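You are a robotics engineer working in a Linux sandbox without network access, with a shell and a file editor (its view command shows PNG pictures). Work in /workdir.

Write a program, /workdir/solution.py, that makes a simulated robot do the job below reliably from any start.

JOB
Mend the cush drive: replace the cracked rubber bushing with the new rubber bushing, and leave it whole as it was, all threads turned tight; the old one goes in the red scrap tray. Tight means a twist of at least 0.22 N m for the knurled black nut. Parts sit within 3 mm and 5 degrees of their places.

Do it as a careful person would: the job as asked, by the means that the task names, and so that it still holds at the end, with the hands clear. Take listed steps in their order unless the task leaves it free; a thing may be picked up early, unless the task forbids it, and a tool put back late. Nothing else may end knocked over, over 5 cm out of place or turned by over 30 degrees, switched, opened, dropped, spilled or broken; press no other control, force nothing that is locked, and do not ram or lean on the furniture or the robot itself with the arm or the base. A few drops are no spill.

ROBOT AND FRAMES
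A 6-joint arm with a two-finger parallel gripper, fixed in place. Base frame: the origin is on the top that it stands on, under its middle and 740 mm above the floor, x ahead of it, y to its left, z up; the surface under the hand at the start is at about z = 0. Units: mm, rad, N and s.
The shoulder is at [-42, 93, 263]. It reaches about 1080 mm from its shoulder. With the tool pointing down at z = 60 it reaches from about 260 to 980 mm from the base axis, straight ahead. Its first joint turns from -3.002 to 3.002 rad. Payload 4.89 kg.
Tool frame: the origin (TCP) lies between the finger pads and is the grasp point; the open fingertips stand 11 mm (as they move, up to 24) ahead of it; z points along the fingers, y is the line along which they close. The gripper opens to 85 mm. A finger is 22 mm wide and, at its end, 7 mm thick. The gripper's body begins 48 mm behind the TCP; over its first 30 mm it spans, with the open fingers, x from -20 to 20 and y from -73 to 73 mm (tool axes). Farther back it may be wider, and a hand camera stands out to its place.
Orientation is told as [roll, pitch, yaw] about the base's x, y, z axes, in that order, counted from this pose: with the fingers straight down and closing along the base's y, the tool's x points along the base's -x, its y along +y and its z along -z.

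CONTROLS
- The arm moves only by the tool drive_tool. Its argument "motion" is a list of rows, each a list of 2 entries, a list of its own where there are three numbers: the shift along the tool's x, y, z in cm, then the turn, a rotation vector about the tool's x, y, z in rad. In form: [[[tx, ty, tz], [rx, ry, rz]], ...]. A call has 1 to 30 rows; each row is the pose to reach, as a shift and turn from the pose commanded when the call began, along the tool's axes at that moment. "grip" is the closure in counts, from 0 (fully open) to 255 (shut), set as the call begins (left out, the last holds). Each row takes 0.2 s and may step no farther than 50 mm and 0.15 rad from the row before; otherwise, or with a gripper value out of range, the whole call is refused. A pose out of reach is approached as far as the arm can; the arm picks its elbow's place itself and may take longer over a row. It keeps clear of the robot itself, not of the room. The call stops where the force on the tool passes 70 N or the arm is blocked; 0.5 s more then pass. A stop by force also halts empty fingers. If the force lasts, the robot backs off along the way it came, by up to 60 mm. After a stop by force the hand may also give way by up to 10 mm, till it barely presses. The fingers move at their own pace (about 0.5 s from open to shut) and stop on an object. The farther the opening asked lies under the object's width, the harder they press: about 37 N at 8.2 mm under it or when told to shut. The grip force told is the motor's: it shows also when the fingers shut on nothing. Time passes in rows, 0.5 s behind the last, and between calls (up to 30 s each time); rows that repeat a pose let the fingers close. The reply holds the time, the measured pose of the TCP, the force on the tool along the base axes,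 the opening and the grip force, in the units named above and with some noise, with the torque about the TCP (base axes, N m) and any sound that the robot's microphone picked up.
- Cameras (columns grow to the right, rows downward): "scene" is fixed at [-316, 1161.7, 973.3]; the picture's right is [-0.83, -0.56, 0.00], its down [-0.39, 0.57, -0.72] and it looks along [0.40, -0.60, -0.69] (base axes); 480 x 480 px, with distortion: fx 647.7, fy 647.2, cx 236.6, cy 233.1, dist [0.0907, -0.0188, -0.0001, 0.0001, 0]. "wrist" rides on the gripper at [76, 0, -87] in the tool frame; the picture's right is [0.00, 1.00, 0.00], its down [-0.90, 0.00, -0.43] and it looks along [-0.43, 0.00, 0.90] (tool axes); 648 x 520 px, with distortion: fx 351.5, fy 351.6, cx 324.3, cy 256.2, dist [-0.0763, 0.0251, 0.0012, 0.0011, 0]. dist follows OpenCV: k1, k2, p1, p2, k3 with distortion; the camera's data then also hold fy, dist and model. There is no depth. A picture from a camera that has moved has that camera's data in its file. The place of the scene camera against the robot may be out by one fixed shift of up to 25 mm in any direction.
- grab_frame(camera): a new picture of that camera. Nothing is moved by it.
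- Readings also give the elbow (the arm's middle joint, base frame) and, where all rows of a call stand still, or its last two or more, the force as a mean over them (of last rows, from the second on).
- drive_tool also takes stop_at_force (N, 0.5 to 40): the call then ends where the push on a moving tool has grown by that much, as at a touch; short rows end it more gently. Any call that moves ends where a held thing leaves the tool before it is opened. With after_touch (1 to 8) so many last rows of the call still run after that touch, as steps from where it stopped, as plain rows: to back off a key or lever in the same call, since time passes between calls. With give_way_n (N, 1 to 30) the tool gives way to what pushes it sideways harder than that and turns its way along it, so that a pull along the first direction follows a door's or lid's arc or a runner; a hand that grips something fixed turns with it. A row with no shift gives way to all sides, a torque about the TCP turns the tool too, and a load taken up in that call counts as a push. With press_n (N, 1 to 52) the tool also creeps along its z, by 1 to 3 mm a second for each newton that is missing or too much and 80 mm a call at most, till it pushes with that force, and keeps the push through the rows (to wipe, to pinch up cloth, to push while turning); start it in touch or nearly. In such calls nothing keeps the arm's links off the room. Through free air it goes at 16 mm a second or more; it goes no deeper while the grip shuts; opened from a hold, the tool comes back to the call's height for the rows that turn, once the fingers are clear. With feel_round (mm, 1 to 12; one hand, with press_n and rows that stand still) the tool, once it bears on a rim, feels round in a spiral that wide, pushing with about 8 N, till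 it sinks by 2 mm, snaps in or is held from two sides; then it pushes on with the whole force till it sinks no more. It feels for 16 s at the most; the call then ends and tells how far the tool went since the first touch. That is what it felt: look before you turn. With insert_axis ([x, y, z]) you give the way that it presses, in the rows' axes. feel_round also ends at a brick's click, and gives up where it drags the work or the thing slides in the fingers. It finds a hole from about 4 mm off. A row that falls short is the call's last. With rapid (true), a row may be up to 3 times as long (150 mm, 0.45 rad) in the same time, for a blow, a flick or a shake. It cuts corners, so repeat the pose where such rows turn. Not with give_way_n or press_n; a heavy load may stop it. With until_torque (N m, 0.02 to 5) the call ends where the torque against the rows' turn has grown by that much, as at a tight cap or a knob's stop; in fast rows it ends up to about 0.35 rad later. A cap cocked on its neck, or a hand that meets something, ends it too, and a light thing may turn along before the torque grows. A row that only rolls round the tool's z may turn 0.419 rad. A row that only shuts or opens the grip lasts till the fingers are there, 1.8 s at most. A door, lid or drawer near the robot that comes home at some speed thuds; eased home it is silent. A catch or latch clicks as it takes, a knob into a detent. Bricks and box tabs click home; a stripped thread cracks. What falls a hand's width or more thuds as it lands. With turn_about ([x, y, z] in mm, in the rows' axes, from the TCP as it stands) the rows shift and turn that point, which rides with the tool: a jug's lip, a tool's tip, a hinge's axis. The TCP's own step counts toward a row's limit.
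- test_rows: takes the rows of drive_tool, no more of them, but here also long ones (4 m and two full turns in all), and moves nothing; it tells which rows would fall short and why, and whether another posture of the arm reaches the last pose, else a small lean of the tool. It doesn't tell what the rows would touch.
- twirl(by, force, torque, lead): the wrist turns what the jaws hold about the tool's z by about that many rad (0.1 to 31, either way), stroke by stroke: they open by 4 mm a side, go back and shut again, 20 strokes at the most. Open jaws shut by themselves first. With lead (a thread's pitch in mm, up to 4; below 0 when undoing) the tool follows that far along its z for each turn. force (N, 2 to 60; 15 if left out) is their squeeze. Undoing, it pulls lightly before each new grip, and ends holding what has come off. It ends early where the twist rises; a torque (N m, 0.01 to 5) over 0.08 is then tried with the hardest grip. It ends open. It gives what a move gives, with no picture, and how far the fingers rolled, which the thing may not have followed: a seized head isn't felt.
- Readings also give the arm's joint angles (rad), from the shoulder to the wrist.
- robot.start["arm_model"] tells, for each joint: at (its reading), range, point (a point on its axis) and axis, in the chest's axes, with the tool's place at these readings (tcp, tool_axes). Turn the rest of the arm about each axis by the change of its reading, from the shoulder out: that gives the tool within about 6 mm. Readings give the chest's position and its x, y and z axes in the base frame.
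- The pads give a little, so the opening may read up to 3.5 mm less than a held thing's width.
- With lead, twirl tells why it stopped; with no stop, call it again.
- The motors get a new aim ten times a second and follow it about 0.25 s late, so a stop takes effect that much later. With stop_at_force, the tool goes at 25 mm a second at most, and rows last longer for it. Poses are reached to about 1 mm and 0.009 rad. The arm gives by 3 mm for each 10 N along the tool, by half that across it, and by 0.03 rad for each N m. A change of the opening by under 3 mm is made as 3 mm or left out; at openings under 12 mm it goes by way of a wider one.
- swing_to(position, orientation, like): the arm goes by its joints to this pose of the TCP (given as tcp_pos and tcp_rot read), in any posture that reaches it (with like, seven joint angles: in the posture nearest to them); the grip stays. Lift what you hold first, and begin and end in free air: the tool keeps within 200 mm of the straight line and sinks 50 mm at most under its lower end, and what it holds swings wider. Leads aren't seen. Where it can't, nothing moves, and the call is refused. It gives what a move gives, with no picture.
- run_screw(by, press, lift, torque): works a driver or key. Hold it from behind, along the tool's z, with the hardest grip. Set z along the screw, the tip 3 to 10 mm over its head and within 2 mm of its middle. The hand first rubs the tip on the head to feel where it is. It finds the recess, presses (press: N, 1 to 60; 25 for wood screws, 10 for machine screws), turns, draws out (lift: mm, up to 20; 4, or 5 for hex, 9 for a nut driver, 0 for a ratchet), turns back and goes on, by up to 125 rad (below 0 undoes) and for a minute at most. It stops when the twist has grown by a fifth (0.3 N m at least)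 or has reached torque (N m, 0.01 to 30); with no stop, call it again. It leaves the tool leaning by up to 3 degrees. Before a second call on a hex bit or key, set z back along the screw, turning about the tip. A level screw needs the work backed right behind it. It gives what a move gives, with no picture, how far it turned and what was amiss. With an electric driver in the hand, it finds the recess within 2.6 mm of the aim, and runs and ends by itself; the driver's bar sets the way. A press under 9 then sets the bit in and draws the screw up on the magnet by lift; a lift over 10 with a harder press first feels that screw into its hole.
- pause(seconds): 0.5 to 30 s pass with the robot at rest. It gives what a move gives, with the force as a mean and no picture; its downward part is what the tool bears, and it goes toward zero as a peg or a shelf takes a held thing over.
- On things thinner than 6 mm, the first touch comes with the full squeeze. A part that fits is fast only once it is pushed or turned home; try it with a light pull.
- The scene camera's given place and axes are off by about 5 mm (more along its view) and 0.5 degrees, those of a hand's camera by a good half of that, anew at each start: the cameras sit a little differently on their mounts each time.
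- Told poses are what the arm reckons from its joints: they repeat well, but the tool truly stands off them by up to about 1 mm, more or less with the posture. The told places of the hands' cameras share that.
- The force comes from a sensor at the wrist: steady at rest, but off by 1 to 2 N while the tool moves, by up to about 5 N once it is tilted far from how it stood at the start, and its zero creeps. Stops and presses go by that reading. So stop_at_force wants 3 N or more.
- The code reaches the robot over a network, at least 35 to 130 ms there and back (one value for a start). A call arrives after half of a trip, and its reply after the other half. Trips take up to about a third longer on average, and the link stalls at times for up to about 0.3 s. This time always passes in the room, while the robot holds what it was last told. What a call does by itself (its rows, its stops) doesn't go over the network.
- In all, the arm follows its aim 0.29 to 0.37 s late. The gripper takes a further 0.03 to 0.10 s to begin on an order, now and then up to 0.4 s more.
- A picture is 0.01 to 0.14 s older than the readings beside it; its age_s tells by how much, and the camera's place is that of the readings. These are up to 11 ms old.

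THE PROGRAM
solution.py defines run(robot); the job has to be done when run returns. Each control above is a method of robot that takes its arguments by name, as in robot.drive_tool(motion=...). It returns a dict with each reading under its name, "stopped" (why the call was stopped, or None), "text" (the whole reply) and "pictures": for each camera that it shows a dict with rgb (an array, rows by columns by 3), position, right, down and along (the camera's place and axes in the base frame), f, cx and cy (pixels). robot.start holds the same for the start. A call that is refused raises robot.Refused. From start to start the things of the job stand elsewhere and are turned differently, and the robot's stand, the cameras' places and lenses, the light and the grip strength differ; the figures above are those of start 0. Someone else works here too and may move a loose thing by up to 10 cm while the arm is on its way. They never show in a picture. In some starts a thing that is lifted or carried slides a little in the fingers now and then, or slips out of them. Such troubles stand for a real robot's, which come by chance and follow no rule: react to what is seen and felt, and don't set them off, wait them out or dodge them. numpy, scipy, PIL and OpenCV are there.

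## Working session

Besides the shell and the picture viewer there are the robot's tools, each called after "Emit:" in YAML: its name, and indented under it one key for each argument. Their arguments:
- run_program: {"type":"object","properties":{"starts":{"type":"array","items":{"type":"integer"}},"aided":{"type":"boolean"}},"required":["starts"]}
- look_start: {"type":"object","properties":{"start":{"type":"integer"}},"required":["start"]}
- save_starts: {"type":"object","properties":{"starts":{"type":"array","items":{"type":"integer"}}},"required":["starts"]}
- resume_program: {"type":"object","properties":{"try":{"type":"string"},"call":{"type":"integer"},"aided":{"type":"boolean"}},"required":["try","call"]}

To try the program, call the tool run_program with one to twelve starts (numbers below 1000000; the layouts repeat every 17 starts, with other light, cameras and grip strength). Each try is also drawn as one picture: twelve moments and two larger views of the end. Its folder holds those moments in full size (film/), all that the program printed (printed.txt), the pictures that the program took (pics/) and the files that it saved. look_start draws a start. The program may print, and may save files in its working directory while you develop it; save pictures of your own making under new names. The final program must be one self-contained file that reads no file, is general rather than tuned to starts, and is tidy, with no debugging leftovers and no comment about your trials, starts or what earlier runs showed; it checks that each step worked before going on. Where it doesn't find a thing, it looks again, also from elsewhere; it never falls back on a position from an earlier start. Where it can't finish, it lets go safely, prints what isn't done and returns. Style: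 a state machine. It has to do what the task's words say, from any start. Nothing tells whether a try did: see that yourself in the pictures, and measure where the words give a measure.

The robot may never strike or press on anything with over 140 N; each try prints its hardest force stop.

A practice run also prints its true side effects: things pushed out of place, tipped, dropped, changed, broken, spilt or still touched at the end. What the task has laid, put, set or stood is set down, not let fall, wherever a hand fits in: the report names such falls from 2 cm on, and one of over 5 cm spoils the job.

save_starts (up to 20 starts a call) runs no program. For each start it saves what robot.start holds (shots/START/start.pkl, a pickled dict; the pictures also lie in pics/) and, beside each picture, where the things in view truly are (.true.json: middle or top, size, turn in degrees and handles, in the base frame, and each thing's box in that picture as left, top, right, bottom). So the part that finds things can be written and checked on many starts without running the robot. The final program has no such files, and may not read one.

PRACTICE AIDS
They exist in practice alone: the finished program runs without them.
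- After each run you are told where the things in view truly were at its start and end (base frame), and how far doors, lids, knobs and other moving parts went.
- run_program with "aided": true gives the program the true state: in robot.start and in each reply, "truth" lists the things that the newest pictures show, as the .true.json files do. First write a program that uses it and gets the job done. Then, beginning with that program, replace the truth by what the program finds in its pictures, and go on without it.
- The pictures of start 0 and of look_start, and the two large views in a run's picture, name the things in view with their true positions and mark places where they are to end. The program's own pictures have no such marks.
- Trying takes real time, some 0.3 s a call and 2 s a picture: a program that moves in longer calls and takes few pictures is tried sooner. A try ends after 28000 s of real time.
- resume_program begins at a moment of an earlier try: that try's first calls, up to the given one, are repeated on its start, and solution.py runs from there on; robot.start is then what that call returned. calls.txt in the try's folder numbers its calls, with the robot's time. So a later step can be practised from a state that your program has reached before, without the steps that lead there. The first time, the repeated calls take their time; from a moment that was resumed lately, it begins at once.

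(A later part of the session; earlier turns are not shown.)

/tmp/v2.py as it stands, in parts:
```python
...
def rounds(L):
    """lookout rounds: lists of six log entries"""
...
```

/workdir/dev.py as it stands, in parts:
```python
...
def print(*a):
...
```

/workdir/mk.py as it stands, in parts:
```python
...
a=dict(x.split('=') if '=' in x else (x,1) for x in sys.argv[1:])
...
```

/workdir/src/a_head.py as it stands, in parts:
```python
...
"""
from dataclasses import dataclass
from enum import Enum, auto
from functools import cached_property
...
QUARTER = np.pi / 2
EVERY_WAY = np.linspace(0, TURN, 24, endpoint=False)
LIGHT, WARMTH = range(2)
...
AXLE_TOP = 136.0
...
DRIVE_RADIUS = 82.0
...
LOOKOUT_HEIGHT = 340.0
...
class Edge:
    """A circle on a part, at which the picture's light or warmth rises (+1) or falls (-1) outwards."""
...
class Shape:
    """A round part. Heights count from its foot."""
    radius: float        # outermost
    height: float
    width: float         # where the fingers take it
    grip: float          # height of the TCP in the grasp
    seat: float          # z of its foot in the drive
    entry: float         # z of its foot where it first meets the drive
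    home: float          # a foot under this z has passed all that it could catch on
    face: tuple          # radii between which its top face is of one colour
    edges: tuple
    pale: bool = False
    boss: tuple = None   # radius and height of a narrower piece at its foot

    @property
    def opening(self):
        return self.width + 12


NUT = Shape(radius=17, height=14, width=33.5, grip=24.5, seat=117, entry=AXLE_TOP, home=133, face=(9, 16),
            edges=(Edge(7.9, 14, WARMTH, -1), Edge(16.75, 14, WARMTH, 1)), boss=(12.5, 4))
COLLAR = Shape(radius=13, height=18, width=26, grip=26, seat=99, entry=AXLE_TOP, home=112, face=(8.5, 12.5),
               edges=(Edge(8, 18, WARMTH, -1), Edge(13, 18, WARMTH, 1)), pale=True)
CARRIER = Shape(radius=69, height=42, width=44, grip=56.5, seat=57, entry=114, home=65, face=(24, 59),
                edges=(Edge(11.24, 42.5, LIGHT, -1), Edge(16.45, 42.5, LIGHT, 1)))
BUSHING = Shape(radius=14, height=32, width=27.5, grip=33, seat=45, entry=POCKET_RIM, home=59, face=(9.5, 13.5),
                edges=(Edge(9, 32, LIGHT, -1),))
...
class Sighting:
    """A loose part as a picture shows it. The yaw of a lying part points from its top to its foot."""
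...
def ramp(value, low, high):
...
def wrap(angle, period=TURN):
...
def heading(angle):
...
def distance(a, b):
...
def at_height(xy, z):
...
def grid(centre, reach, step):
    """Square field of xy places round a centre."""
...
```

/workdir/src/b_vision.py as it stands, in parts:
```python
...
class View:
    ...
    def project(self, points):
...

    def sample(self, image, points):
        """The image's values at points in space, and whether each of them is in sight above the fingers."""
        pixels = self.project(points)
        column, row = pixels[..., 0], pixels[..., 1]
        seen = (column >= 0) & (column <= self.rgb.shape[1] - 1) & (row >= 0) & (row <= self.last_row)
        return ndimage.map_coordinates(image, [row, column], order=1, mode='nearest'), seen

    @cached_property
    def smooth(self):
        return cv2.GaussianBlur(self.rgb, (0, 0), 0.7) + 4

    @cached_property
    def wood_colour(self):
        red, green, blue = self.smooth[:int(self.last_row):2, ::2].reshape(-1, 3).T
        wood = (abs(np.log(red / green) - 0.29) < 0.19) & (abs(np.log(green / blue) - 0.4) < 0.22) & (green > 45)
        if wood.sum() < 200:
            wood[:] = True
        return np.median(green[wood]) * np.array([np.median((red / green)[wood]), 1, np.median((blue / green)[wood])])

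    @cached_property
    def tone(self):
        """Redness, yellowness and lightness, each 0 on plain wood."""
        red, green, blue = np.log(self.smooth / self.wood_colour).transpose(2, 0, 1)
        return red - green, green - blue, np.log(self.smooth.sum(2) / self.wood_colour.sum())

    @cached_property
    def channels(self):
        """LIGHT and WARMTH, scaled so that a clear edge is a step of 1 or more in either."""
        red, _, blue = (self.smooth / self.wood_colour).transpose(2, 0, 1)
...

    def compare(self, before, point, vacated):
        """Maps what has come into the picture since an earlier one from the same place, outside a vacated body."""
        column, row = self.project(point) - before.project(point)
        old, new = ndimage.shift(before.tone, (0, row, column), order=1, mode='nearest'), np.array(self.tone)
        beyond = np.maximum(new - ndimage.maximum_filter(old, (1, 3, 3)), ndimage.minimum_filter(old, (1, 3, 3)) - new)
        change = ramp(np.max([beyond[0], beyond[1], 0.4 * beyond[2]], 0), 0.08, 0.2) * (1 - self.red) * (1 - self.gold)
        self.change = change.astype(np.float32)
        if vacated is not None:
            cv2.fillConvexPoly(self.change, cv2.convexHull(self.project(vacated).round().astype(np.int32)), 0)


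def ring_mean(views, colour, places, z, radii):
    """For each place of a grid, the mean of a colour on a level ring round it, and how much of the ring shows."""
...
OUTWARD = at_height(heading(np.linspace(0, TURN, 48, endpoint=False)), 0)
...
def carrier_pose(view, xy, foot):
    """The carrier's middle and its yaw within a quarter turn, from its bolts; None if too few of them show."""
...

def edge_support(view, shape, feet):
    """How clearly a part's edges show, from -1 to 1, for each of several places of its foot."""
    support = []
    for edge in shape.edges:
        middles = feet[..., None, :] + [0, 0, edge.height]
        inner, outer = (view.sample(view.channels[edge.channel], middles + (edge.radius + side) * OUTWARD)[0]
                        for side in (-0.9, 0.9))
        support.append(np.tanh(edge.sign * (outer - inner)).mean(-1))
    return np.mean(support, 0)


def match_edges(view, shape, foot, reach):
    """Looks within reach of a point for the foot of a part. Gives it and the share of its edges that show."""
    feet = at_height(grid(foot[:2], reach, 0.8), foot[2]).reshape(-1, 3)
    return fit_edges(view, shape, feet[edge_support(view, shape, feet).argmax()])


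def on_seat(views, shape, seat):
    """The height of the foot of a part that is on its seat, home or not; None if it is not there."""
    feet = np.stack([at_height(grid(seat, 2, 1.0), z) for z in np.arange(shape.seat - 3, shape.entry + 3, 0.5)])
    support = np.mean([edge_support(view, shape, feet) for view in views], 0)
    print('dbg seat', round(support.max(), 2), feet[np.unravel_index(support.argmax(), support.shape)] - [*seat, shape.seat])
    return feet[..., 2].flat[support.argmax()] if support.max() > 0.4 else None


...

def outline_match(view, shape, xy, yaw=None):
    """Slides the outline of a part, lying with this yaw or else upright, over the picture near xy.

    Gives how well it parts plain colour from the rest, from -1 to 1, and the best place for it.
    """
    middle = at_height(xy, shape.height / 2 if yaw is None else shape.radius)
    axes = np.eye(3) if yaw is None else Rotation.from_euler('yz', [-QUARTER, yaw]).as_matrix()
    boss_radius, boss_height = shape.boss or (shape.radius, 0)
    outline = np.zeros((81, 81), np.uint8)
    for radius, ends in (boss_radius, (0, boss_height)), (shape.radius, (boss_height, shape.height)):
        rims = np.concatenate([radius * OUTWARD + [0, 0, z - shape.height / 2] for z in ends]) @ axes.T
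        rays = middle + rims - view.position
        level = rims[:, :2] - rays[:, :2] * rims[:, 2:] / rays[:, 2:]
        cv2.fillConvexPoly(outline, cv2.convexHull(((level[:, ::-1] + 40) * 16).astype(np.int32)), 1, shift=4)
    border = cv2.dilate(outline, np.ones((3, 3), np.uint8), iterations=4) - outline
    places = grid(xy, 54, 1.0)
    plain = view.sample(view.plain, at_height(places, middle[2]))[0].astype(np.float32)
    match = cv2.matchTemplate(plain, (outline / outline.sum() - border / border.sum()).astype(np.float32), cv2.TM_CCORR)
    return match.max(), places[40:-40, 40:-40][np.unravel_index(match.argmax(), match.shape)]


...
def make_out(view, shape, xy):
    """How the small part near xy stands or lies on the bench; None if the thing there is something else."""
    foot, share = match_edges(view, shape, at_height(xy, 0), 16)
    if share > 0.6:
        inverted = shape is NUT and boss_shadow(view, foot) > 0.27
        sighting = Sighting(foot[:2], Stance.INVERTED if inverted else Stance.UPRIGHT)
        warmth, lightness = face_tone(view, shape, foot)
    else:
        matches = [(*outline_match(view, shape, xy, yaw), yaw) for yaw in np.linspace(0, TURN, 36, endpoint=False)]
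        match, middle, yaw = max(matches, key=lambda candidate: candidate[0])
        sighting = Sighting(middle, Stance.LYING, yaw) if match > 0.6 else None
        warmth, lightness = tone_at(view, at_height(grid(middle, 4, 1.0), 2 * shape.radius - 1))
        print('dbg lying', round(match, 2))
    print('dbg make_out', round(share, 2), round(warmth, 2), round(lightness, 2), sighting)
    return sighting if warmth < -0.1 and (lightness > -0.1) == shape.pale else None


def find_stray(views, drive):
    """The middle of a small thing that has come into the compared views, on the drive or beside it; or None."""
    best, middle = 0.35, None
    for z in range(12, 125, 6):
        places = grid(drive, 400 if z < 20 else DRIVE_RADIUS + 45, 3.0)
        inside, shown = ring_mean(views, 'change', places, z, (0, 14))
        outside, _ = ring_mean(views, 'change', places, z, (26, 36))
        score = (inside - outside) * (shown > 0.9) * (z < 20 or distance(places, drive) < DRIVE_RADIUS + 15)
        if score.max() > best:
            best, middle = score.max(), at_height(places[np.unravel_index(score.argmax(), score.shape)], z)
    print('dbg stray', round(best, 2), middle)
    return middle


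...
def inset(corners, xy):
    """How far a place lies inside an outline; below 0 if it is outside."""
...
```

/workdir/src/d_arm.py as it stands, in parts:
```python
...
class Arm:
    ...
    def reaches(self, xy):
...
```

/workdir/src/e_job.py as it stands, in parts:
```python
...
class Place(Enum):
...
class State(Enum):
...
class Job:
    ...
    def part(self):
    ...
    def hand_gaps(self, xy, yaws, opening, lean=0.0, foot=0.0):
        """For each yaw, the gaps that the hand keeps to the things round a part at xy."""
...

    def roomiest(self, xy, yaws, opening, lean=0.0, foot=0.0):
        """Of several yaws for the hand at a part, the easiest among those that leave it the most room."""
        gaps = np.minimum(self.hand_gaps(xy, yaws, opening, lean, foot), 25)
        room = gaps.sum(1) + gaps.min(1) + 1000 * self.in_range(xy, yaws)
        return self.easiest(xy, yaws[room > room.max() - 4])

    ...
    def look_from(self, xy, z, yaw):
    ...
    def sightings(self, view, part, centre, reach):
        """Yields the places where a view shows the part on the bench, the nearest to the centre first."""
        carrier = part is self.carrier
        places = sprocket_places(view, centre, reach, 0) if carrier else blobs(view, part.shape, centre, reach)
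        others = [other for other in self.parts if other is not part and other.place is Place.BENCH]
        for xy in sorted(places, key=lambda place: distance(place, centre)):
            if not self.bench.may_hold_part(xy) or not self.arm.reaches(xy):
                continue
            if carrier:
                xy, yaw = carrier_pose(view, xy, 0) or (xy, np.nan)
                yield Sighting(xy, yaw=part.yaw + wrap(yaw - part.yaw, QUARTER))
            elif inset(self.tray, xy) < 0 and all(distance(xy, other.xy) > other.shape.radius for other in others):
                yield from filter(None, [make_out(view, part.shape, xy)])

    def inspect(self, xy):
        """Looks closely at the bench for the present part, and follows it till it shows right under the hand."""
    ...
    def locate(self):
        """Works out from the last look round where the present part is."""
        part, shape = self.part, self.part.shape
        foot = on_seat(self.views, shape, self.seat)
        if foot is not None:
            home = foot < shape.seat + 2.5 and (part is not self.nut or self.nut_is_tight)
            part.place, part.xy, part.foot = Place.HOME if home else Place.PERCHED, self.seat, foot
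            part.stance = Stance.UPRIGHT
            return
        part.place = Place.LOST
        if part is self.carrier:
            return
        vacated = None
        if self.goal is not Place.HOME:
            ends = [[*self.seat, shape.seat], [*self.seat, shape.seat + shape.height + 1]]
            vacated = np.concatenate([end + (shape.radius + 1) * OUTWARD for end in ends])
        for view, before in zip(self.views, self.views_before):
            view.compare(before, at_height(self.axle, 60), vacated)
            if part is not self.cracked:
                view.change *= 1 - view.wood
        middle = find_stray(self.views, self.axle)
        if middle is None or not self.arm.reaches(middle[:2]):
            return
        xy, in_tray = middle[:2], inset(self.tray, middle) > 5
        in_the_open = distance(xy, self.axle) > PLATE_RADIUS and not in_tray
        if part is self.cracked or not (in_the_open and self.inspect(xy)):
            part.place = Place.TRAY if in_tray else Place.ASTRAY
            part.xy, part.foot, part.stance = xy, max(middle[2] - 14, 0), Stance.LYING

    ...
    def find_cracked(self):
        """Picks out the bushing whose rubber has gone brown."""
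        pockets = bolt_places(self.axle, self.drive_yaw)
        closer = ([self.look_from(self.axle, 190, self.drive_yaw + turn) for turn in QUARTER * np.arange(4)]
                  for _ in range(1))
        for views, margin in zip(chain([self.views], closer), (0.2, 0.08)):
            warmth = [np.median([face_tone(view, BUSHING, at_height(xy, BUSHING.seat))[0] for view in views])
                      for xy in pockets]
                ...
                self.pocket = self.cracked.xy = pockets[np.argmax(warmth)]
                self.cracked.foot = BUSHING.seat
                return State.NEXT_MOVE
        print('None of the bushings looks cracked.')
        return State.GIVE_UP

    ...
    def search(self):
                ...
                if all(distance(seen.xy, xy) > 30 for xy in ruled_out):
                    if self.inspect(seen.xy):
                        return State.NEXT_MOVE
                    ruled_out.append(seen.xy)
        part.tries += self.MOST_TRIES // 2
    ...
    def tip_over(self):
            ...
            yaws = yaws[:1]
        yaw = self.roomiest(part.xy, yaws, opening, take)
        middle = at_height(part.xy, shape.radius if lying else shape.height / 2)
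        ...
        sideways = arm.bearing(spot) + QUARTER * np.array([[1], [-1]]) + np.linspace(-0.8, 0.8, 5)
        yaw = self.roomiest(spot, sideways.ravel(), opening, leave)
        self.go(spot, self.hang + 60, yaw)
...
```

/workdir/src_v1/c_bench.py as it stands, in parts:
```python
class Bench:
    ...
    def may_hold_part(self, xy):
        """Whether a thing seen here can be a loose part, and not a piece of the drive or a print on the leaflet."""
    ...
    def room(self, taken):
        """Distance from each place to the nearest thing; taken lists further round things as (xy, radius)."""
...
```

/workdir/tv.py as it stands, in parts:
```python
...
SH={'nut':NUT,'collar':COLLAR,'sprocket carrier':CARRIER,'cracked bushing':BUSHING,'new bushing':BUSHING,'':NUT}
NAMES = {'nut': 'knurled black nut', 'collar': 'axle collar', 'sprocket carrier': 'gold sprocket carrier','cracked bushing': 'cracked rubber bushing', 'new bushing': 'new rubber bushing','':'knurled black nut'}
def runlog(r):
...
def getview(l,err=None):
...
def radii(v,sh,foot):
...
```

```bash
cd /workdir && cat > /tmp/ed.py <<'EOF'
import sys
def rep(f, a, b, n=1):
    p='/workdir/src/'+f; s=open(p).read()
    assert s.count(a)==n, (f, s.count(a), a[:70])
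    open(p,'w').write(s.replace(a,b))
EOF
cat > /tmp/e1.py <<'EOF'
import sys; sys.path.insert(0,'/tmp')
from ed import rep
rep('a_head.py','from dataclasses import dataclass\n','from dataclasses import dataclass, replace\n')
rep('a_head.py','''COLLAR = Shape(radius=13, height=18, width=26, grip=26, seat=99, entry=AXLE_TOP, home=112, face=(8.5, 12.5),
               edges=(Edge(8, 18, WARMTH, -1), Edge(13, 18, WARMTH, 1)), pale=True)
''','''INVERTED_NUT = replace(NUT, edges=(Edge(7.9, 14, WARMTH, -1), Edge(16.75, 10, WARMTH, 1)))
COLLAR = Shape(radius=13, height=18, width=26, grip=26, seat=99, entry=AXLE_TOP, home=112, face=(8.5, 12.5),
               edges=(Edge(8, 18, WARMTH, -1), Edge(13, 18, WARMTH, 1)), pale=True)
''')
rep('b_vision.py','''    def compare(self, before, point, vacated):
        """Maps what has come into the picture since an earlier one from the same place, outside a vacated body."""
        column, row = self.project(point) - before.project(point)
        old, new = ndimage.shift(before.tone, (0, row, column), order=1, mode='nearest'), np.array(self.tone)
        beyond = np.maximum(new - ndimage.maximum_filter(old, (1, 3, 3)), ndimage.minimum_filter(old, (1, 3, 3)) - new)
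        change = ramp(np.max([beyond[0], beyond[1], 0.4 * beyond[2]], 0), 0.08, 0.2) * (1 - self.red) * (1 - self.gold)
        self.change = change.astype(np.float32)
        if vacated is not None:
            cv2.fillConvexPoly(self.change, cv2.convexHull(self.project(vacated).round().astype(np.int32)), 0)
''','''    @cached_property
    def brown(self):
        """Wood, or rubber that has perished."""
        return ramp(self.tone[0] + self.tone[1], -0.5, -0.38) * (1 - self.red) * (1 - self.gold)

    def compare(self, before, colour, body):
        """Maps where a colour is new since an earlier picture from the same place, or lies within a body's outline."""
        column, row = self.project(body[0]) - before.project(body[0])
        old, new = ndimage.shift(before.tone, (0, row, column), order=1, mode='nearest'), np.array(self.tone)
        beyond = np.maximum(new - ndimage.maximum_filter(old, (1, 3, 3)), ndimage.minimum_filter(old, (1, 3, 3)) - new)
        change = ramp(np.max([beyond[0], beyond[1], 0.4 * beyond[2]], 0), 0.08, 0.2).astype(np.float32)
        cv2.fillConvexPoly(change, cv2.convexHull(self.project(body).round().astype(np.int32)), 1)
        self.change = change * getattr(self, colour)
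''')
rep('b_vision.py','''def outline_match(''','''def amid_wood(view, xy, radius):
    """Whether the bench's wood shows round most of a thing of this radius."""
    wood, seen = view.sample(view.wood, at_height(xy + (radius + 18) * heading(EVERY_WAY), 0))
    return seen.mean() > 0.6 and wood[seen].mean() > 0.55


def outline_match(''')
rep('b_vision.py','''    foot, share = match_edges(view, shape, at_height(xy, 0), 16)
    if share > 0.6:
''','''    foot, share = max((match_edges(view, model, at_height(xy, 0), 16)
                       for model in ([NUT, INVERTED_NUT] if shape is NUT else [shape])), key=lambda match: match[1])
    if share > 0.6:
''')
rep('b_vision.py','''    best, middle = 0.35, None
    for z in range(12, 125, 6):
        places = grid(drive, 400 if z < 20 else DRIVE_RADIUS + 45, 3.0)
        inside, shown = ring_mean(views, 'change', places, z, (0, 14))
        outside, _ = ring_mean(views, 'change', places, z, (26, 36))
        score = (inside - outside) * (shown > 0.9) * (z < 20 or distance(places, drive) < DRIVE_RADIUS + 15)
''','''    best, middle = 0.45, None
    for z in range(12, 125, 6):
        places = grid(drive, 400 if z < 20 else DRIVE_RADIUS + 45, 3.0)
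        away = distance(places, drive)
        inside, shown = ring_mean(views, 'change', places, z, (0, 14))
        outside, _ = ring_mean(views, 'change', places, z, (26, 36))
        score = (inside - outside) * (shown > 0.9) * (away > 50 if z < 20 else (away > 20) & (away < DRIVE_RADIUS + 15))
''')
rep('e_job.py','''            if not self.bench.may_hold_part(xy) or not self.arm.reaches(xy):
                continue
            if carrier:
                xy, yaw = carrier_pose(view, xy, 0) or (xy, np.nan)
                yield Sighting(xy, yaw=part.yaw + wrap(yaw - part.yaw, QUARTER))
            elif inset(self.tray, xy) < 0 and all(distance(xy, other.xy) > other.shape.radius for other in others):
                yield from filter(None, [make_out(view, part.shape, xy)])
''','''            if distance(xy, self.axle) < DRIVE_RADIUS + 30 or not self.arm.reaches(xy):
                continue
            if carrier:
                xy, yaw = carrier_pose(view, xy, 0) or (xy, np.nan)
                yield Sighting(xy, yaw=part.yaw + wrap(yaw - part.yaw, QUARTER))
            elif amid_wood(view, xy, part.shape.radius) and all(distance(xy, other.xy) > other.shape.radius
                                                                for other in others):
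                yield from filter(None, [make_out(view, part.shape, xy)])
''')
rep('e_job.py','''        vacated = None
        if self.goal is not Place.HOME:
            ends = [[*self.seat, shape.seat], [*self.seat, shape.seat + shape.height + 1]]
            vacated = np.concatenate([end + (shape.radius + 1) * OUTWARD for end in ends])
        for view, before in zip(self.views, self.views_before):
            view.compare(before, at_height(self.axle, 60), vacated)
            if part is not self.cracked:
                view.change *= 1 - view.wood
''','''        body = np.concatenate([[*self.seat, z] + shape.radius * OUTWARD for z in (shape.seat, shape.seat + shape.height)])
        for view, before in zip(self.views, self.views_before):
            view.compare(before, *(('brown', body) if part is self.cracked else ('plain', body[:1])))
''')
rep('e_job.py','''        closer = ([self.look_from(self.axle, 190, self.drive_yaw + turn) for turn in QUARTER * np.arange(4)]
                  for _ in range(1))
        for views, margin in zip(chain([self.views], closer), (0.2, 0.08)):
''','''        views = self.views
        for margin in 0.2, 0.08:
''')
rep('e_job.py','''                self.cracked.foot = BUSHING.seat
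                return State.NEXT_MOVE
''','''                self.cracked.foot = BUSHING.seat
                return State.NEXT_MOVE
            views = [self.look_from(self.axle, 190, self.drive_yaw + turn) for turn in QUARTER * np.arange(4)]
''')
rep('e_job.py','''                    if self.inspect(seen.xy):
                        return State.NEXT_MOVE
''','''                    above = self.look_from(seen.xy, LOOKOUT_HEIGHT, self.arm.yaw)
                    if any(self.inspect(again.xy) for again in self.sightings(above, part, seen.xy, 40)):
                        return State.NEXT_MOVE
''')
rep('e_job.py','''    def roomiest(self, xy, yaws, opening, lean=0.0, foot=0.0):
        """Of several yaws for the hand at a part, the easiest among those that leave it the most room."""
        gaps = np.minimum(self.hand_gaps(xy, yaws, opening, lean, foot), 25)
''','''    def roomiest(self, xy, yaws, opening, leans=(0.0,), foot=0.0):
        """Of several yaws for the hand at a part, the easiest among those that leave it the most room."""
        gaps = np.minimum(np.hstack([self.hand_gaps(xy, yaws, opening, lean, foot) for lean in leans]), 25)
''')
rep('e_job.py','yaw = self.roomiest(part.xy, yaws, opening, take)','yaw = self.roomiest(part.xy, yaws, opening, [take])')
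rep('e_job.py','yaw = self.roomiest(spot, sideways.ravel(), opening, leave)','yaw = self.roomiest(spot, sideways.ravel(), opening, [leave] if lying else [leave, take])')
EOF
python3 /tmp/e1.py && python3 mk.py && cat > /tmp/t7.py <<'EOF'
import sys; sys.path.insert(0,'/workdir'); sys.path.insert(0,'/tmp')
from tv import *
from v2 import rounds
import time
for r in ('023_start8','023_start10'):
    L=runlog(r); R=rounds(L); err=R[1][0]['err']; before=None; last=None; prev=None
    for k,rd in enumerate(R[:16]):
        V=[getview(l,err) for l in rd]; l=rd[0]
        if k==0: before=prev=V; last=8; continue
        if l['moves']!=last or l['part']!=R[k-1][0]['part']: before=prev; last=l['moves']
        prev=V
        sh=SH[l['part']]; ax=np.array(l['axle']); seat=np.array(l['pocket']) if sh is BUSHING else ax
        t=[x['T'].get(NAMES[l['part']]) for x in rd]; t=[x for x in t if x]
        print(r,l['n'],l['part'],l['goal'],'truth',t[0]['centre'] if t else None,t[0]['tilt'] if t else None)
        on_seat(V,sh,seat)
        if sh is CARRIER: continue
        body = np.concatenate([[*seat, z] + sh.radius * OUTWARD for z in (sh.seat, sh.seat + sh.height)])
        t0=time.time()
        for v,b in zip(V,before): v.compare(b,*(('brown',body) if l['part']=='cracked bushing' else ('plain',body[:1])))
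        find_stray(V,ax)
        if k>7 and r.endswith('8'): break
EOF
python3 /tmp/t7.py
```

```text
1512 lines
023_start8 56 nut BENCH truth [528.0, -245.0, 7.0] 0
dbg seat 0.15 [ 0.   0.  -2.5]
dbg stray 0.96 [ 528.59 -243.47   12.  ]
023_start8 84 collar BENCH truth [421.0, -357.0, 108.0] 0
dbg seat 0.55 [0. 0. 2.]
dbg stray 0.45 None
023_start8 112 collar BENCH truth [457.0, -181.0, 9.0] 0
dbg seat 0.13 [ 2. -2. -3.]
dbg stray 0.89 [ 456.59 -180.47   18.  ]
023_start8 141 sprocket carrier BENCH truth [557.0, -442.0, 21.0] 0
dbg seat 0.08 [ 2.  1. 15.]
023_start8 171 cracked bushing TRAY truth [425.0, -318.0, 74.0] 48
dbg seat 0.13 [ 1. -2. -3.]
dbg stray 0.9 [ 420.59 -315.47   78.  ]
023_start8 193 cracked bushing TRAY truth [425.0, -318.0, 74.0] 48
dbg seat 0.13 [ 0. -2. -3.]
dbg stray 0.89 [ 420.59 -315.47   78.  ]
023_start8 218 cracked bushing TRAY truth [425.0, -318.0, 74.0] 48
dbg seat 0.12 [ 0. -2. -3.]
dbg stray 0.89 [ 420.59 -315.47   78.  ]
023_start8 245 cracked bushing TRAY truth [425.0, -318.0, 74.0] 48
dbg seat 0.13 [ 0. -2. -3.]
dbg stray 0.89 [ 420.59 -315.47   72.  ]
023_start10 58 nut BENCH truth [565.0, 102.0, 7.0] 0
dbg seat 0.14 [ 0.  0. -1.]
dbg stray 0.99 [563.95 101.62  12.  ]
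023_start10 89 collar BENCH truth [660.0, 97.0, 9.0] 0
dbg seat 0.12 [ 2. -2. -3.]
dbg stray 0.89 [659.95  98.62  18.  ]
023_start10 120 sprocket carrier BENCH truth [796.0, -11.0, 21.0] 0
dbg seat 0.13 [ 0. -2. 40.]
023_start10 152 cracked bushing TRAY truth [389.0, -42.0, 20.0] 0
dbg seat 0.19 [-1.   0.  19.5]
dbg stray 0.81 [389.95 -39.38  12.  ]
023_start10 174 new bushing HOME truth [893.0, -121.0, 16.0] 0
dbg seat 0.18 [-1.   0.  19.5]
dbg stray 0.45 None
023_start10 210 new bushing HOME truth [570.0, -25.0, 61.0] 0
dbg seat 0.99 [0. 0. 0.]
dbg stray 0.68 [569.95 -27.38  66.  ]
023_start10 241 sprocket carrier HOME truth [600.0, -55.0, 78.0] 0
dbg seat 0.82 [0.  0.  0.5]
023_start10 271 collar HOME truth [600.0, -55.0, 108.0] 0
dbg seat 0.58 [0. 0. 0.]
dbg stray 0.45 None
023_start10 297 nut HOME truth [679.0, 193.0, 7.0] 180
dbg seat 0.15 [ 0.  0. -1.]
dbg stray 0.97 [677.95 191.62  12.  ]
023_start10 320 nut HOME truth [679.0, 193.0, 7.0] 180
dbg seat 0.16 [ 0.  0. -2.]
dbg stray 0.98 [677.95 191.62  12.  ]
023_start10 349 nut BENCH truth [757.0, -25.0, 7.0] 180
dbg seat 0.14 [ 0.  0. -1.]
dbg stray 0.98 [755.95 -24.38  12.  ]
023_start10 373 nut HOME truth [757.0, -25.0, 7.0] 180
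dbg seat 0.14 [ 0.  0. -1.]
dbg stray 0.45 None
023_start10 397 nut HOME truth [757.0, -25.0, 7.0] 180
dbg seat 0.14 [ 0.  0. -1.]
dbg stray 0.45 None
023_start10 421 nut HOME truth [757.0, -25.0, 7.0] 180
dbg seat 0.16 [ 0.  0. -1.]
dbg stray 0.45 None
023_start10 459 nut HOME truth [565.0, 100.0, 17.0] 90
dbg seat 0.15 [ 0.   0.  -1.5]
dbg stray 0.89 [563.95 101.62  12.  ]
```

```bash
cd /workdir && cat > /tmp/t8.py <<'EOF'
import sys; sys.path.insert(0,'/workdir'); sys.path.insert(0,'/tmp')
from tv import *
from v2 import rounds
variants={'cur':COLLAR,'light':replace(COLLAR,edges=(Edge(13,18,LIGHT,-1),)),'w8':replace(COLLAR,edges=(Edge(8,18,WARMTH,-1),)),'w13':replace(COLLAR,edges=(Edge(13,18,WARMTH,1),)),
 'all':replace(COLLAR,edges=COLLAR.edges+(Edge(13,18,LIGHT,-1),)),'two':replace(COLLAR,edges=(Edge(8,18,WARMTH,-1),Edge(13,18,LIGHT,-1)))}
for r,ks in (('023_start8',(0,1,2,3)),('023_start10',(0,1,2,7,8,9))):
    L=runlog(r); R=rounds(L); err=R[1][0]['err']; ax=np.array(R[1][0]['axle'])
    for k in ks:
        V=[getview(l,err) for l in R[k]]; print(r,k,R[k][0]['part'],R[k][0]['goal'])
        if k==0:
            print('nut',end=' '); on_seat(V,NUT,ax); continue
        for n,s in variants.items(): print('   ',n,end=' '); on_seat(V,s,ax)
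EOF
python3 /tmp/t8.py; python3 /tmp/v2.py
```

```text
023_start8 0 nut BENCH
nut dbg seat 0.52 [0. 0. 2.]
023_start8 1 nut BENCH
    cur dbg seat 0.54 [0.  0.  1.5]
    light dbg seat 0.9 [0.  0.  0.5]
    w8 dbg seat 0.29 [0. 0. 0.]
    w13 dbg seat 0.8 [0. 0. 2.]
    all dbg seat 0.66 [0.  0.  0.5]
    two dbg seat 0.6 [0.  0.  0.5]
023_start8 2 collar BENCH
    cur dbg seat 0.55 [0. 0. 2.]
    light dbg seat 0.86 [0. 0. 0.]
    w8 dbg seat 0.3 [0. 0. 1.]
    w13 dbg seat 0.8 [0.  0.  2.5]
    all dbg seat 0.65 [0.  0.  0.5]
    two dbg seat 0.58 [0. 0. 0.]
023_start8 3 collar BENCH
    cur dbg seat 0.13 [ 2. -2. -3.]
    light dbg seat 0.28 [-2.  -1.  10.5]
    w8 dbg seat 0.02 [ 2. -2. -3.]
    w13 dbg seat 0.34 [-1.  1.  5.]
    all dbg seat 0.16 [0.  0.  6.5]
    two dbg seat 0.11 [ 2. -2. -3.]
023_start10 0 nut BENCH
nut dbg seat 0.5 [0.  0.  2.5]
023_start10 1 nut BENCH
    cur dbg seat 0.58 [0.  0.  0.5]
    light dbg seat 0.9 [0. 0. 1.]
    w8 dbg seat 0.32 [ 0.  0. -2.]
    w13 dbg seat 0.85 [0. 0. 2.]
    all dbg seat 0.68 [0.  0.  0.5]
    two dbg seat 0.6 [0.  0.  0.5]
023_start10 2 collar BENCH
    cur dbg seat 0.12 [ 2. -2. -3.]
    light dbg seat 0.26 [-2.   2.  12.5]
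    w8 dbg seat -0.01 [ 2.  2. -3.]
    w13 dbg seat 0.33 [-2. -1.  5.]
    all dbg seat 0.15 [-1.  -1.   5.5]
    two dbg seat 0.1 [-2.  2. -3.]
023_start10 7 sprocket carrier HOME
    cur dbg seat 0.15 [ 2. -2. -3.]
    light dbg seat 0.28 [-1.  0. 16.]
    w8 dbg seat 0.02 [-2.  2. -3.]
    w13 dbg seat 0.34 [ 1.  -1.   4.5]
    all dbg seat 0.15 [ 2. -2.  1.]
    two dbg seat 0.12 [-2.  2. -3.]
023_start10 8 collar HOME
    cur dbg seat 0.58 [0. 0. 0.]
    light dbg seat 0.88 [0.  0.  0.5]
    w8 dbg seat 0.33 [ 0.  0. -2.]
    w13 dbg seat 0.85 [0.  0.  1.5]
    all dbg seat 0.68 [0.  0.  0.5]
    two dbg seat 0.6 [0. 0. 0.]
023_start10 9 nut HOME
    cur dbg seat 0.57 [0.  0.  0.5]
    light dbg seat 0.88 [0. 0. 1.]
    w8 dbg seat 0.32 [ 0.  0. -2.]
    w13 dbg seat 0.84 [0. 0. 2.]
    all dbg seat 0.67 [0.  0.  0.5]
    two dbg seat 0.59 [0. 0. 0.]
```

View /workdir/view/a.png

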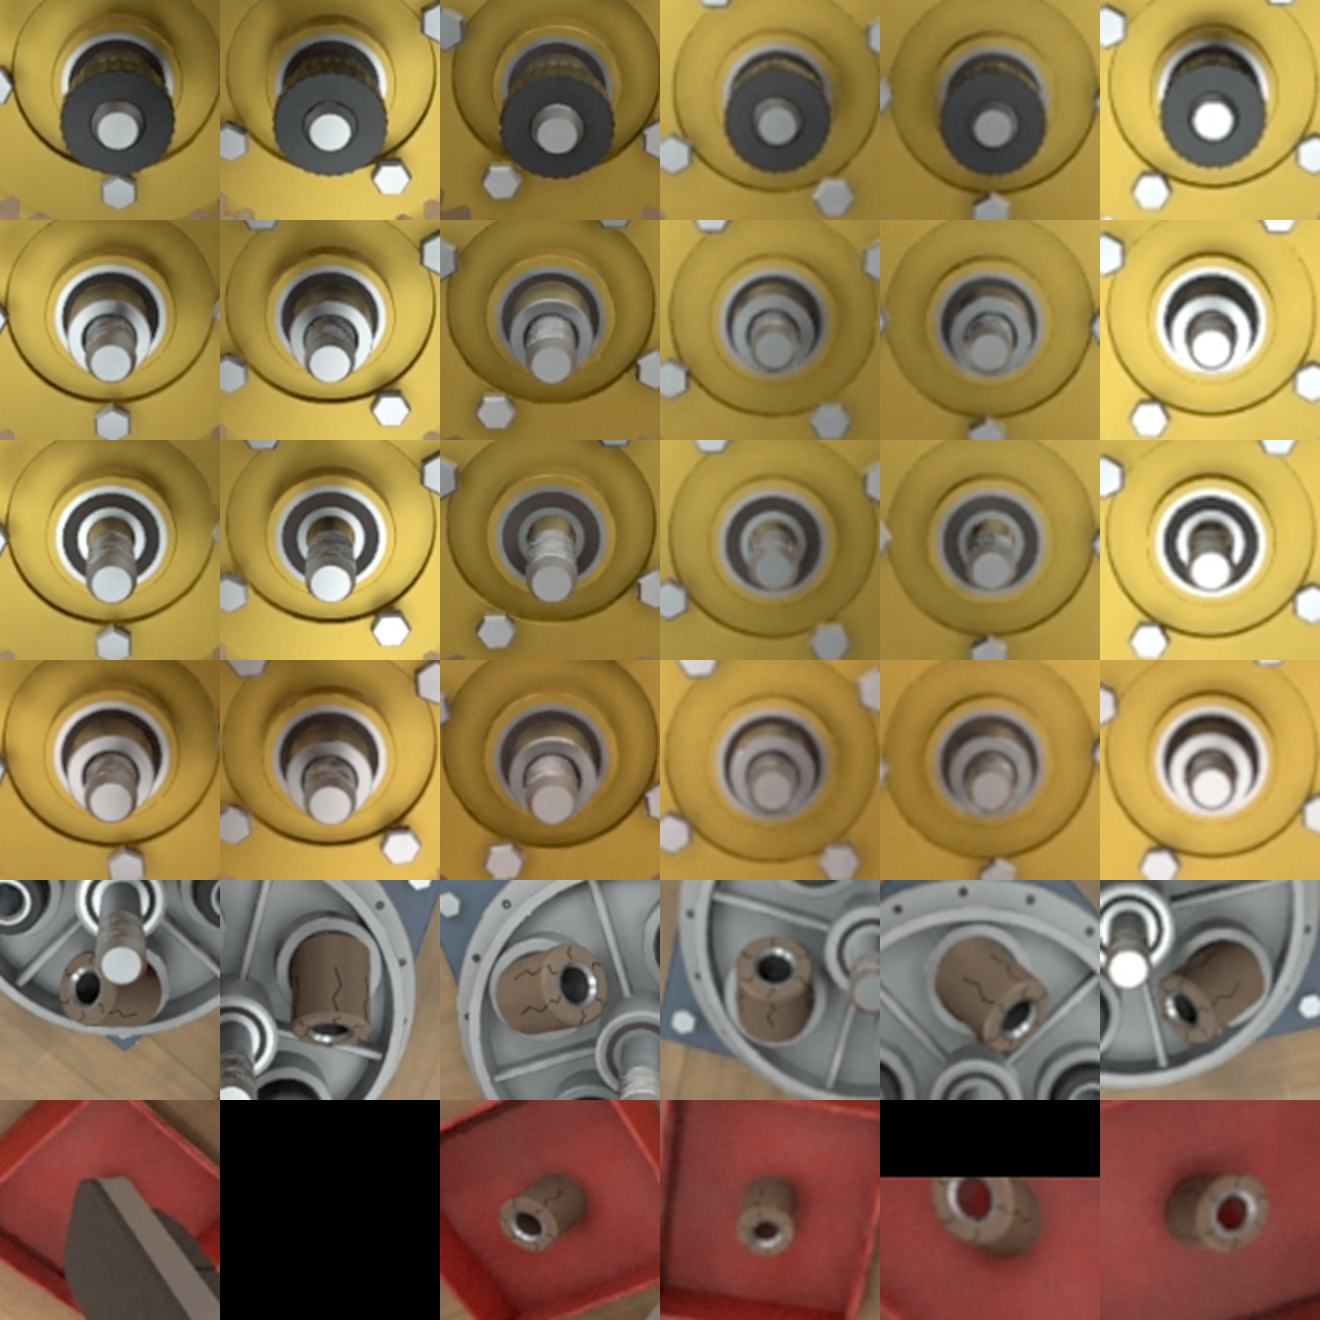

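```bash
cd /workdir && cat > /tmp/t8.py <<'EOF'
import sys; sys.path.insert(0,'/workdir'); sys.path.insert(0,'/tmp')
from tv import *
from v2 import rounds
def prof(V,s,ax):
    Z=np.arange(s.seat-6,s.seat+8,1.); feet=np.stack([at_height(ax,z) for z in Z])
    return np.mean([edge_support(v,s,feet) for v in V],0)
for r,ks in (('023_start8',(0,1)),('023_start10',(0,1))):
    L=runlog(r); R=rounds(L); err=R[1][0]['err']; ax=np.array(R[1][0]['axle'])
    for k in ks:
        V=[getview(l,err) for l in R[k]]; print(r,k)
        for e in (Edge(16.75,14,WARMTH,1),Edge(17,14,WARMTH,1),Edge(17.3,14,WARMTH,1),Edge(17,14,LIGHT,-1),Edge(8,14,LIGHT,1),Edge(8,14,WARMTH,-1)):
            print('  ',e.radius,e.channel,e.sign,prof(V,replace(NUT,edges=(e,)),ax))
        if k==0: print([radii(v,NUT,at_height(ax,117)) for v in V])
EOF
python3 /tmp/t8.py
```

```text
023_start8 0
   16.75 1 1 [0.51 0.62 0.75 0.84 0.88 0.91 0.91 0.91 0.9  0.86 0.8  0.72 0.65 0.58]
   17 1 1 [0.47 0.58 0.7  0.79 0.85 0.88 0.9  0.9  0.89 0.85 0.78 0.7  0.63 0.56]
   17.3 1 1 [0.45 0.54 0.63 0.71 0.78 0.83 0.86 0.87 0.86 0.81 0.74 0.67 0.6  0.52]
   17 0 -1 [-0.16 -0.14 -0.12 -0.13 -0.19 -0.24 -0.24 -0.18 -0.07  0.    0.05  0.07  0.09  0.08]
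   8 0 1 [-0.31 -0.34 -0.39 -0.48 -0.53 -0.57 -0.6  -0.61 -0.56 -0.42 -0.25 -0.2  -0.21 -0.24]
   8 1 -1 [0.04 0.05 0.06 0.07 0.08 0.09 0.11 0.14 0.16 0.17 0.16 0.13 0.09 0.05]
[[7.65, 16.75], [8.0, 16.75], [7.35, 16.8], [8.45, 16.45], [8.2, 16.45], [8.5, 16.35]]
023_start8 1
   16.75 1 1 [0.07 0.11 0.17 0.23 0.27 0.29 0.29 0.28 0.26 0.24 0.21 0.18 0.16 0.15]
   17 1 1 [0.03 0.08 0.16 0.22 0.25 0.27 0.27 0.27 0.25 0.22 0.19 0.17 0.16 0.14]
   17.3 1 1 [-0.02  0.06  0.13  0.18  0.22  0.24  0.24  0.24  0.23  0.21  0.18  0.16  0.15  0.14]
   17 0 -1 [0.3  0.3  0.25 0.22 0.22 0.2  0.2  0.22 0.21 0.2  0.19 0.19 0.17 0.16]
   8 0 1 [-0.11 -0.1  -0.09 -0.07 -0.05 -0.02 -0.01 -0.01 -0.04 -0.09 -0.13 -0.17 -0.21 -0.3 ]
   8 1 -1 [ 0.18  0.14  0.09  0.05  0.02 -0.02 -0.06 -0.1  -0.15 -0.19 -0.2  -0.16 -0.12 -0.13]
023_start10 0
   16.75 1 1 [0.5  0.61 0.73 0.82 0.86 0.89 0.9  0.91 0.9  0.87 0.83 0.76 0.68 0.61]
   17 1 1 [0.46 0.57 0.68 0.77 0.82 0.86 0.88 0.89 0.89 0.86 0.81 0.74 0.66 0.58]
   17.3 1 1 [0.45 0.54 0.62 0.69 0.75 0.81 0.84 0.86 0.85 0.82 0.77 0.69 0.62 0.55]
   17 0 -1 [-0.14 -0.12 -0.1  -0.11 -0.16 -0.19 -0.19 -0.16 -0.09 -0.02  0.01  0.05  0.04  0.05]
   8 0 1 [-0.35 -0.39 -0.47 -0.55 -0.61 -0.66 -0.7  -0.7  -0.65 -0.52 -0.34 -0.26 -0.24 -0.25]
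   8 1 -1 [-0.01 -0.01 -0.   -0.    0.    0.01  0.04  0.08  0.12  0.15  0.14  0.11  0.07  0.03]
[[8.3, 16.75], [8.1, 16.75], [7.1, 16.85], [8.65, 16.25], [8.7, 16.4], [8.7, 16.15]]
023_start10 1
   16.75 1 1 [0.03 0.07 0.12 0.17 0.22 0.25 0.27 0.29 0.29 0.27 0.25 0.22 0.19 0.17]
   17 1 1 [-0.02  0.03  0.09  0.15  0.19  0.23  0.25  0.27  0.27  0.25  0.23  0.2   0.18  0.16]
   17.3 1 1 [-0.05  0.    0.06  0.12  0.16  0.2   0.22  0.23  0.23  0.22  0.2   0.18  0.16  0.15]
   17 0 -1 [0.29 0.31 0.31 0.29 0.25 0.23 0.22 0.21 0.21 0.2  0.19 0.17 0.16 0.15]
   8 0 1 [-0.12 -0.12 -0.11 -0.09 -0.07 -0.04 -0.03 -0.04 -0.08 -0.11 -0.15 -0.18 -0.21 -0.27]
   8 1 -1 [ 0.21  0.18  0.14  0.1   0.07  0.04  0.   -0.04 -0.08 -0.12 -0.16 -0.14 -0.1  -0.1 ]
```

```bash
cd /workdir && cat > /tmp/e2.py <<'EOF'
import sys; sys.path.insert(0,'/tmp')
from ed import rep
rep('a_head.py','''    edges: tuple
    pale: bool = False
''','''    edges: tuple
    on_axle: tuple = None    # the edges that show there, if they are others than on the bench
    pale: bool = False
''')
rep('a_head.py','''    boss: tuple = None   # radius''','''    boss: tuple = None       # radius''')
rep('a_head.py','''            edges=(Edge(7.9, 14, WARMTH, -1), Edge(16.75, 14, WARMTH, 1)), boss=(12.5, 4))
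''','''            edges=(Edge(7.9, 14, WARMTH, -1), Edge(16.75, 14, WARMTH, 1)), on_axle=(Edge(16.75, 14, WARMTH, 1),),
            boss=(12.5, 4))
''')
rep('a_head.py','''               edges=(Edge(8, 18, WARMTH, -1), Edge(13, 18, WARMTH, 1)), pale=True)
''','''               edges=(Edge(8, 18, WARMTH, -1), Edge(13, 18, WARMTH, 1)),
               on_axle=(Edge(13, 18, LIGHT, -1), Edge(13, 18, WARMTH, 1)), pale=True)
''')
rep('b_vision.py','''def edge_support(view, shape, feet):''','''def edge_support(view, edges, feet):''')
rep('b_vision.py','''    support = []
    for edge in shape.edges:''','''    support = []
    for edge in edges:''')
rep('b_vision.py','feet[edge_support(view, shape, feet).argmax()]','feet[edge_support(view, shape.edges, feet).argmax()]')
rep('b_vision.py','[edge_support(view, shape, feet) for view in views]','[edge_support(view, shape.on_axle or shape.edges, feet) for view in views]')
rep('b_vision.py','if support.max() > 0.4 else None','if support.max() > 0.55 else None')
EOF
python3 /tmp/e2.py && python3 /tmp/t7.py | grep -A1 "nut\|collar" | grep "seat" | tr '\n' ' ' && python3 mk.py drop=3,0,0.4,0.4,0.15,0.4,0.4
```

```text
dbg seat 0.29 [0. 0. 0.] dbg seat 0.82 [0.  0.  0.5] dbg seat 0.29 [-2.   2.   4.5] dbg seat 0.29 [0.  0.  1.5] dbg seat 0.28 [ 2.  -2.   4.5] dbg seat 0.86 [0. 0. 1.] dbg seat 0.3 [0.  0.  1.5] dbg seat 0.3 [0.  0.  1.5] dbg seat 0.29 [0. 0. 2.] dbg seat 0.31 [0. 0. 2.] dbg seat 0.28 [0. 0. 1.] dbg seat 0.3 [0.  0.  1.5] dbg seat 0.3 [0.  0.  1.5] 1516 lines
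```

```bash
cd /workdir && python3 mk.py
```

```text
1515 lines
```

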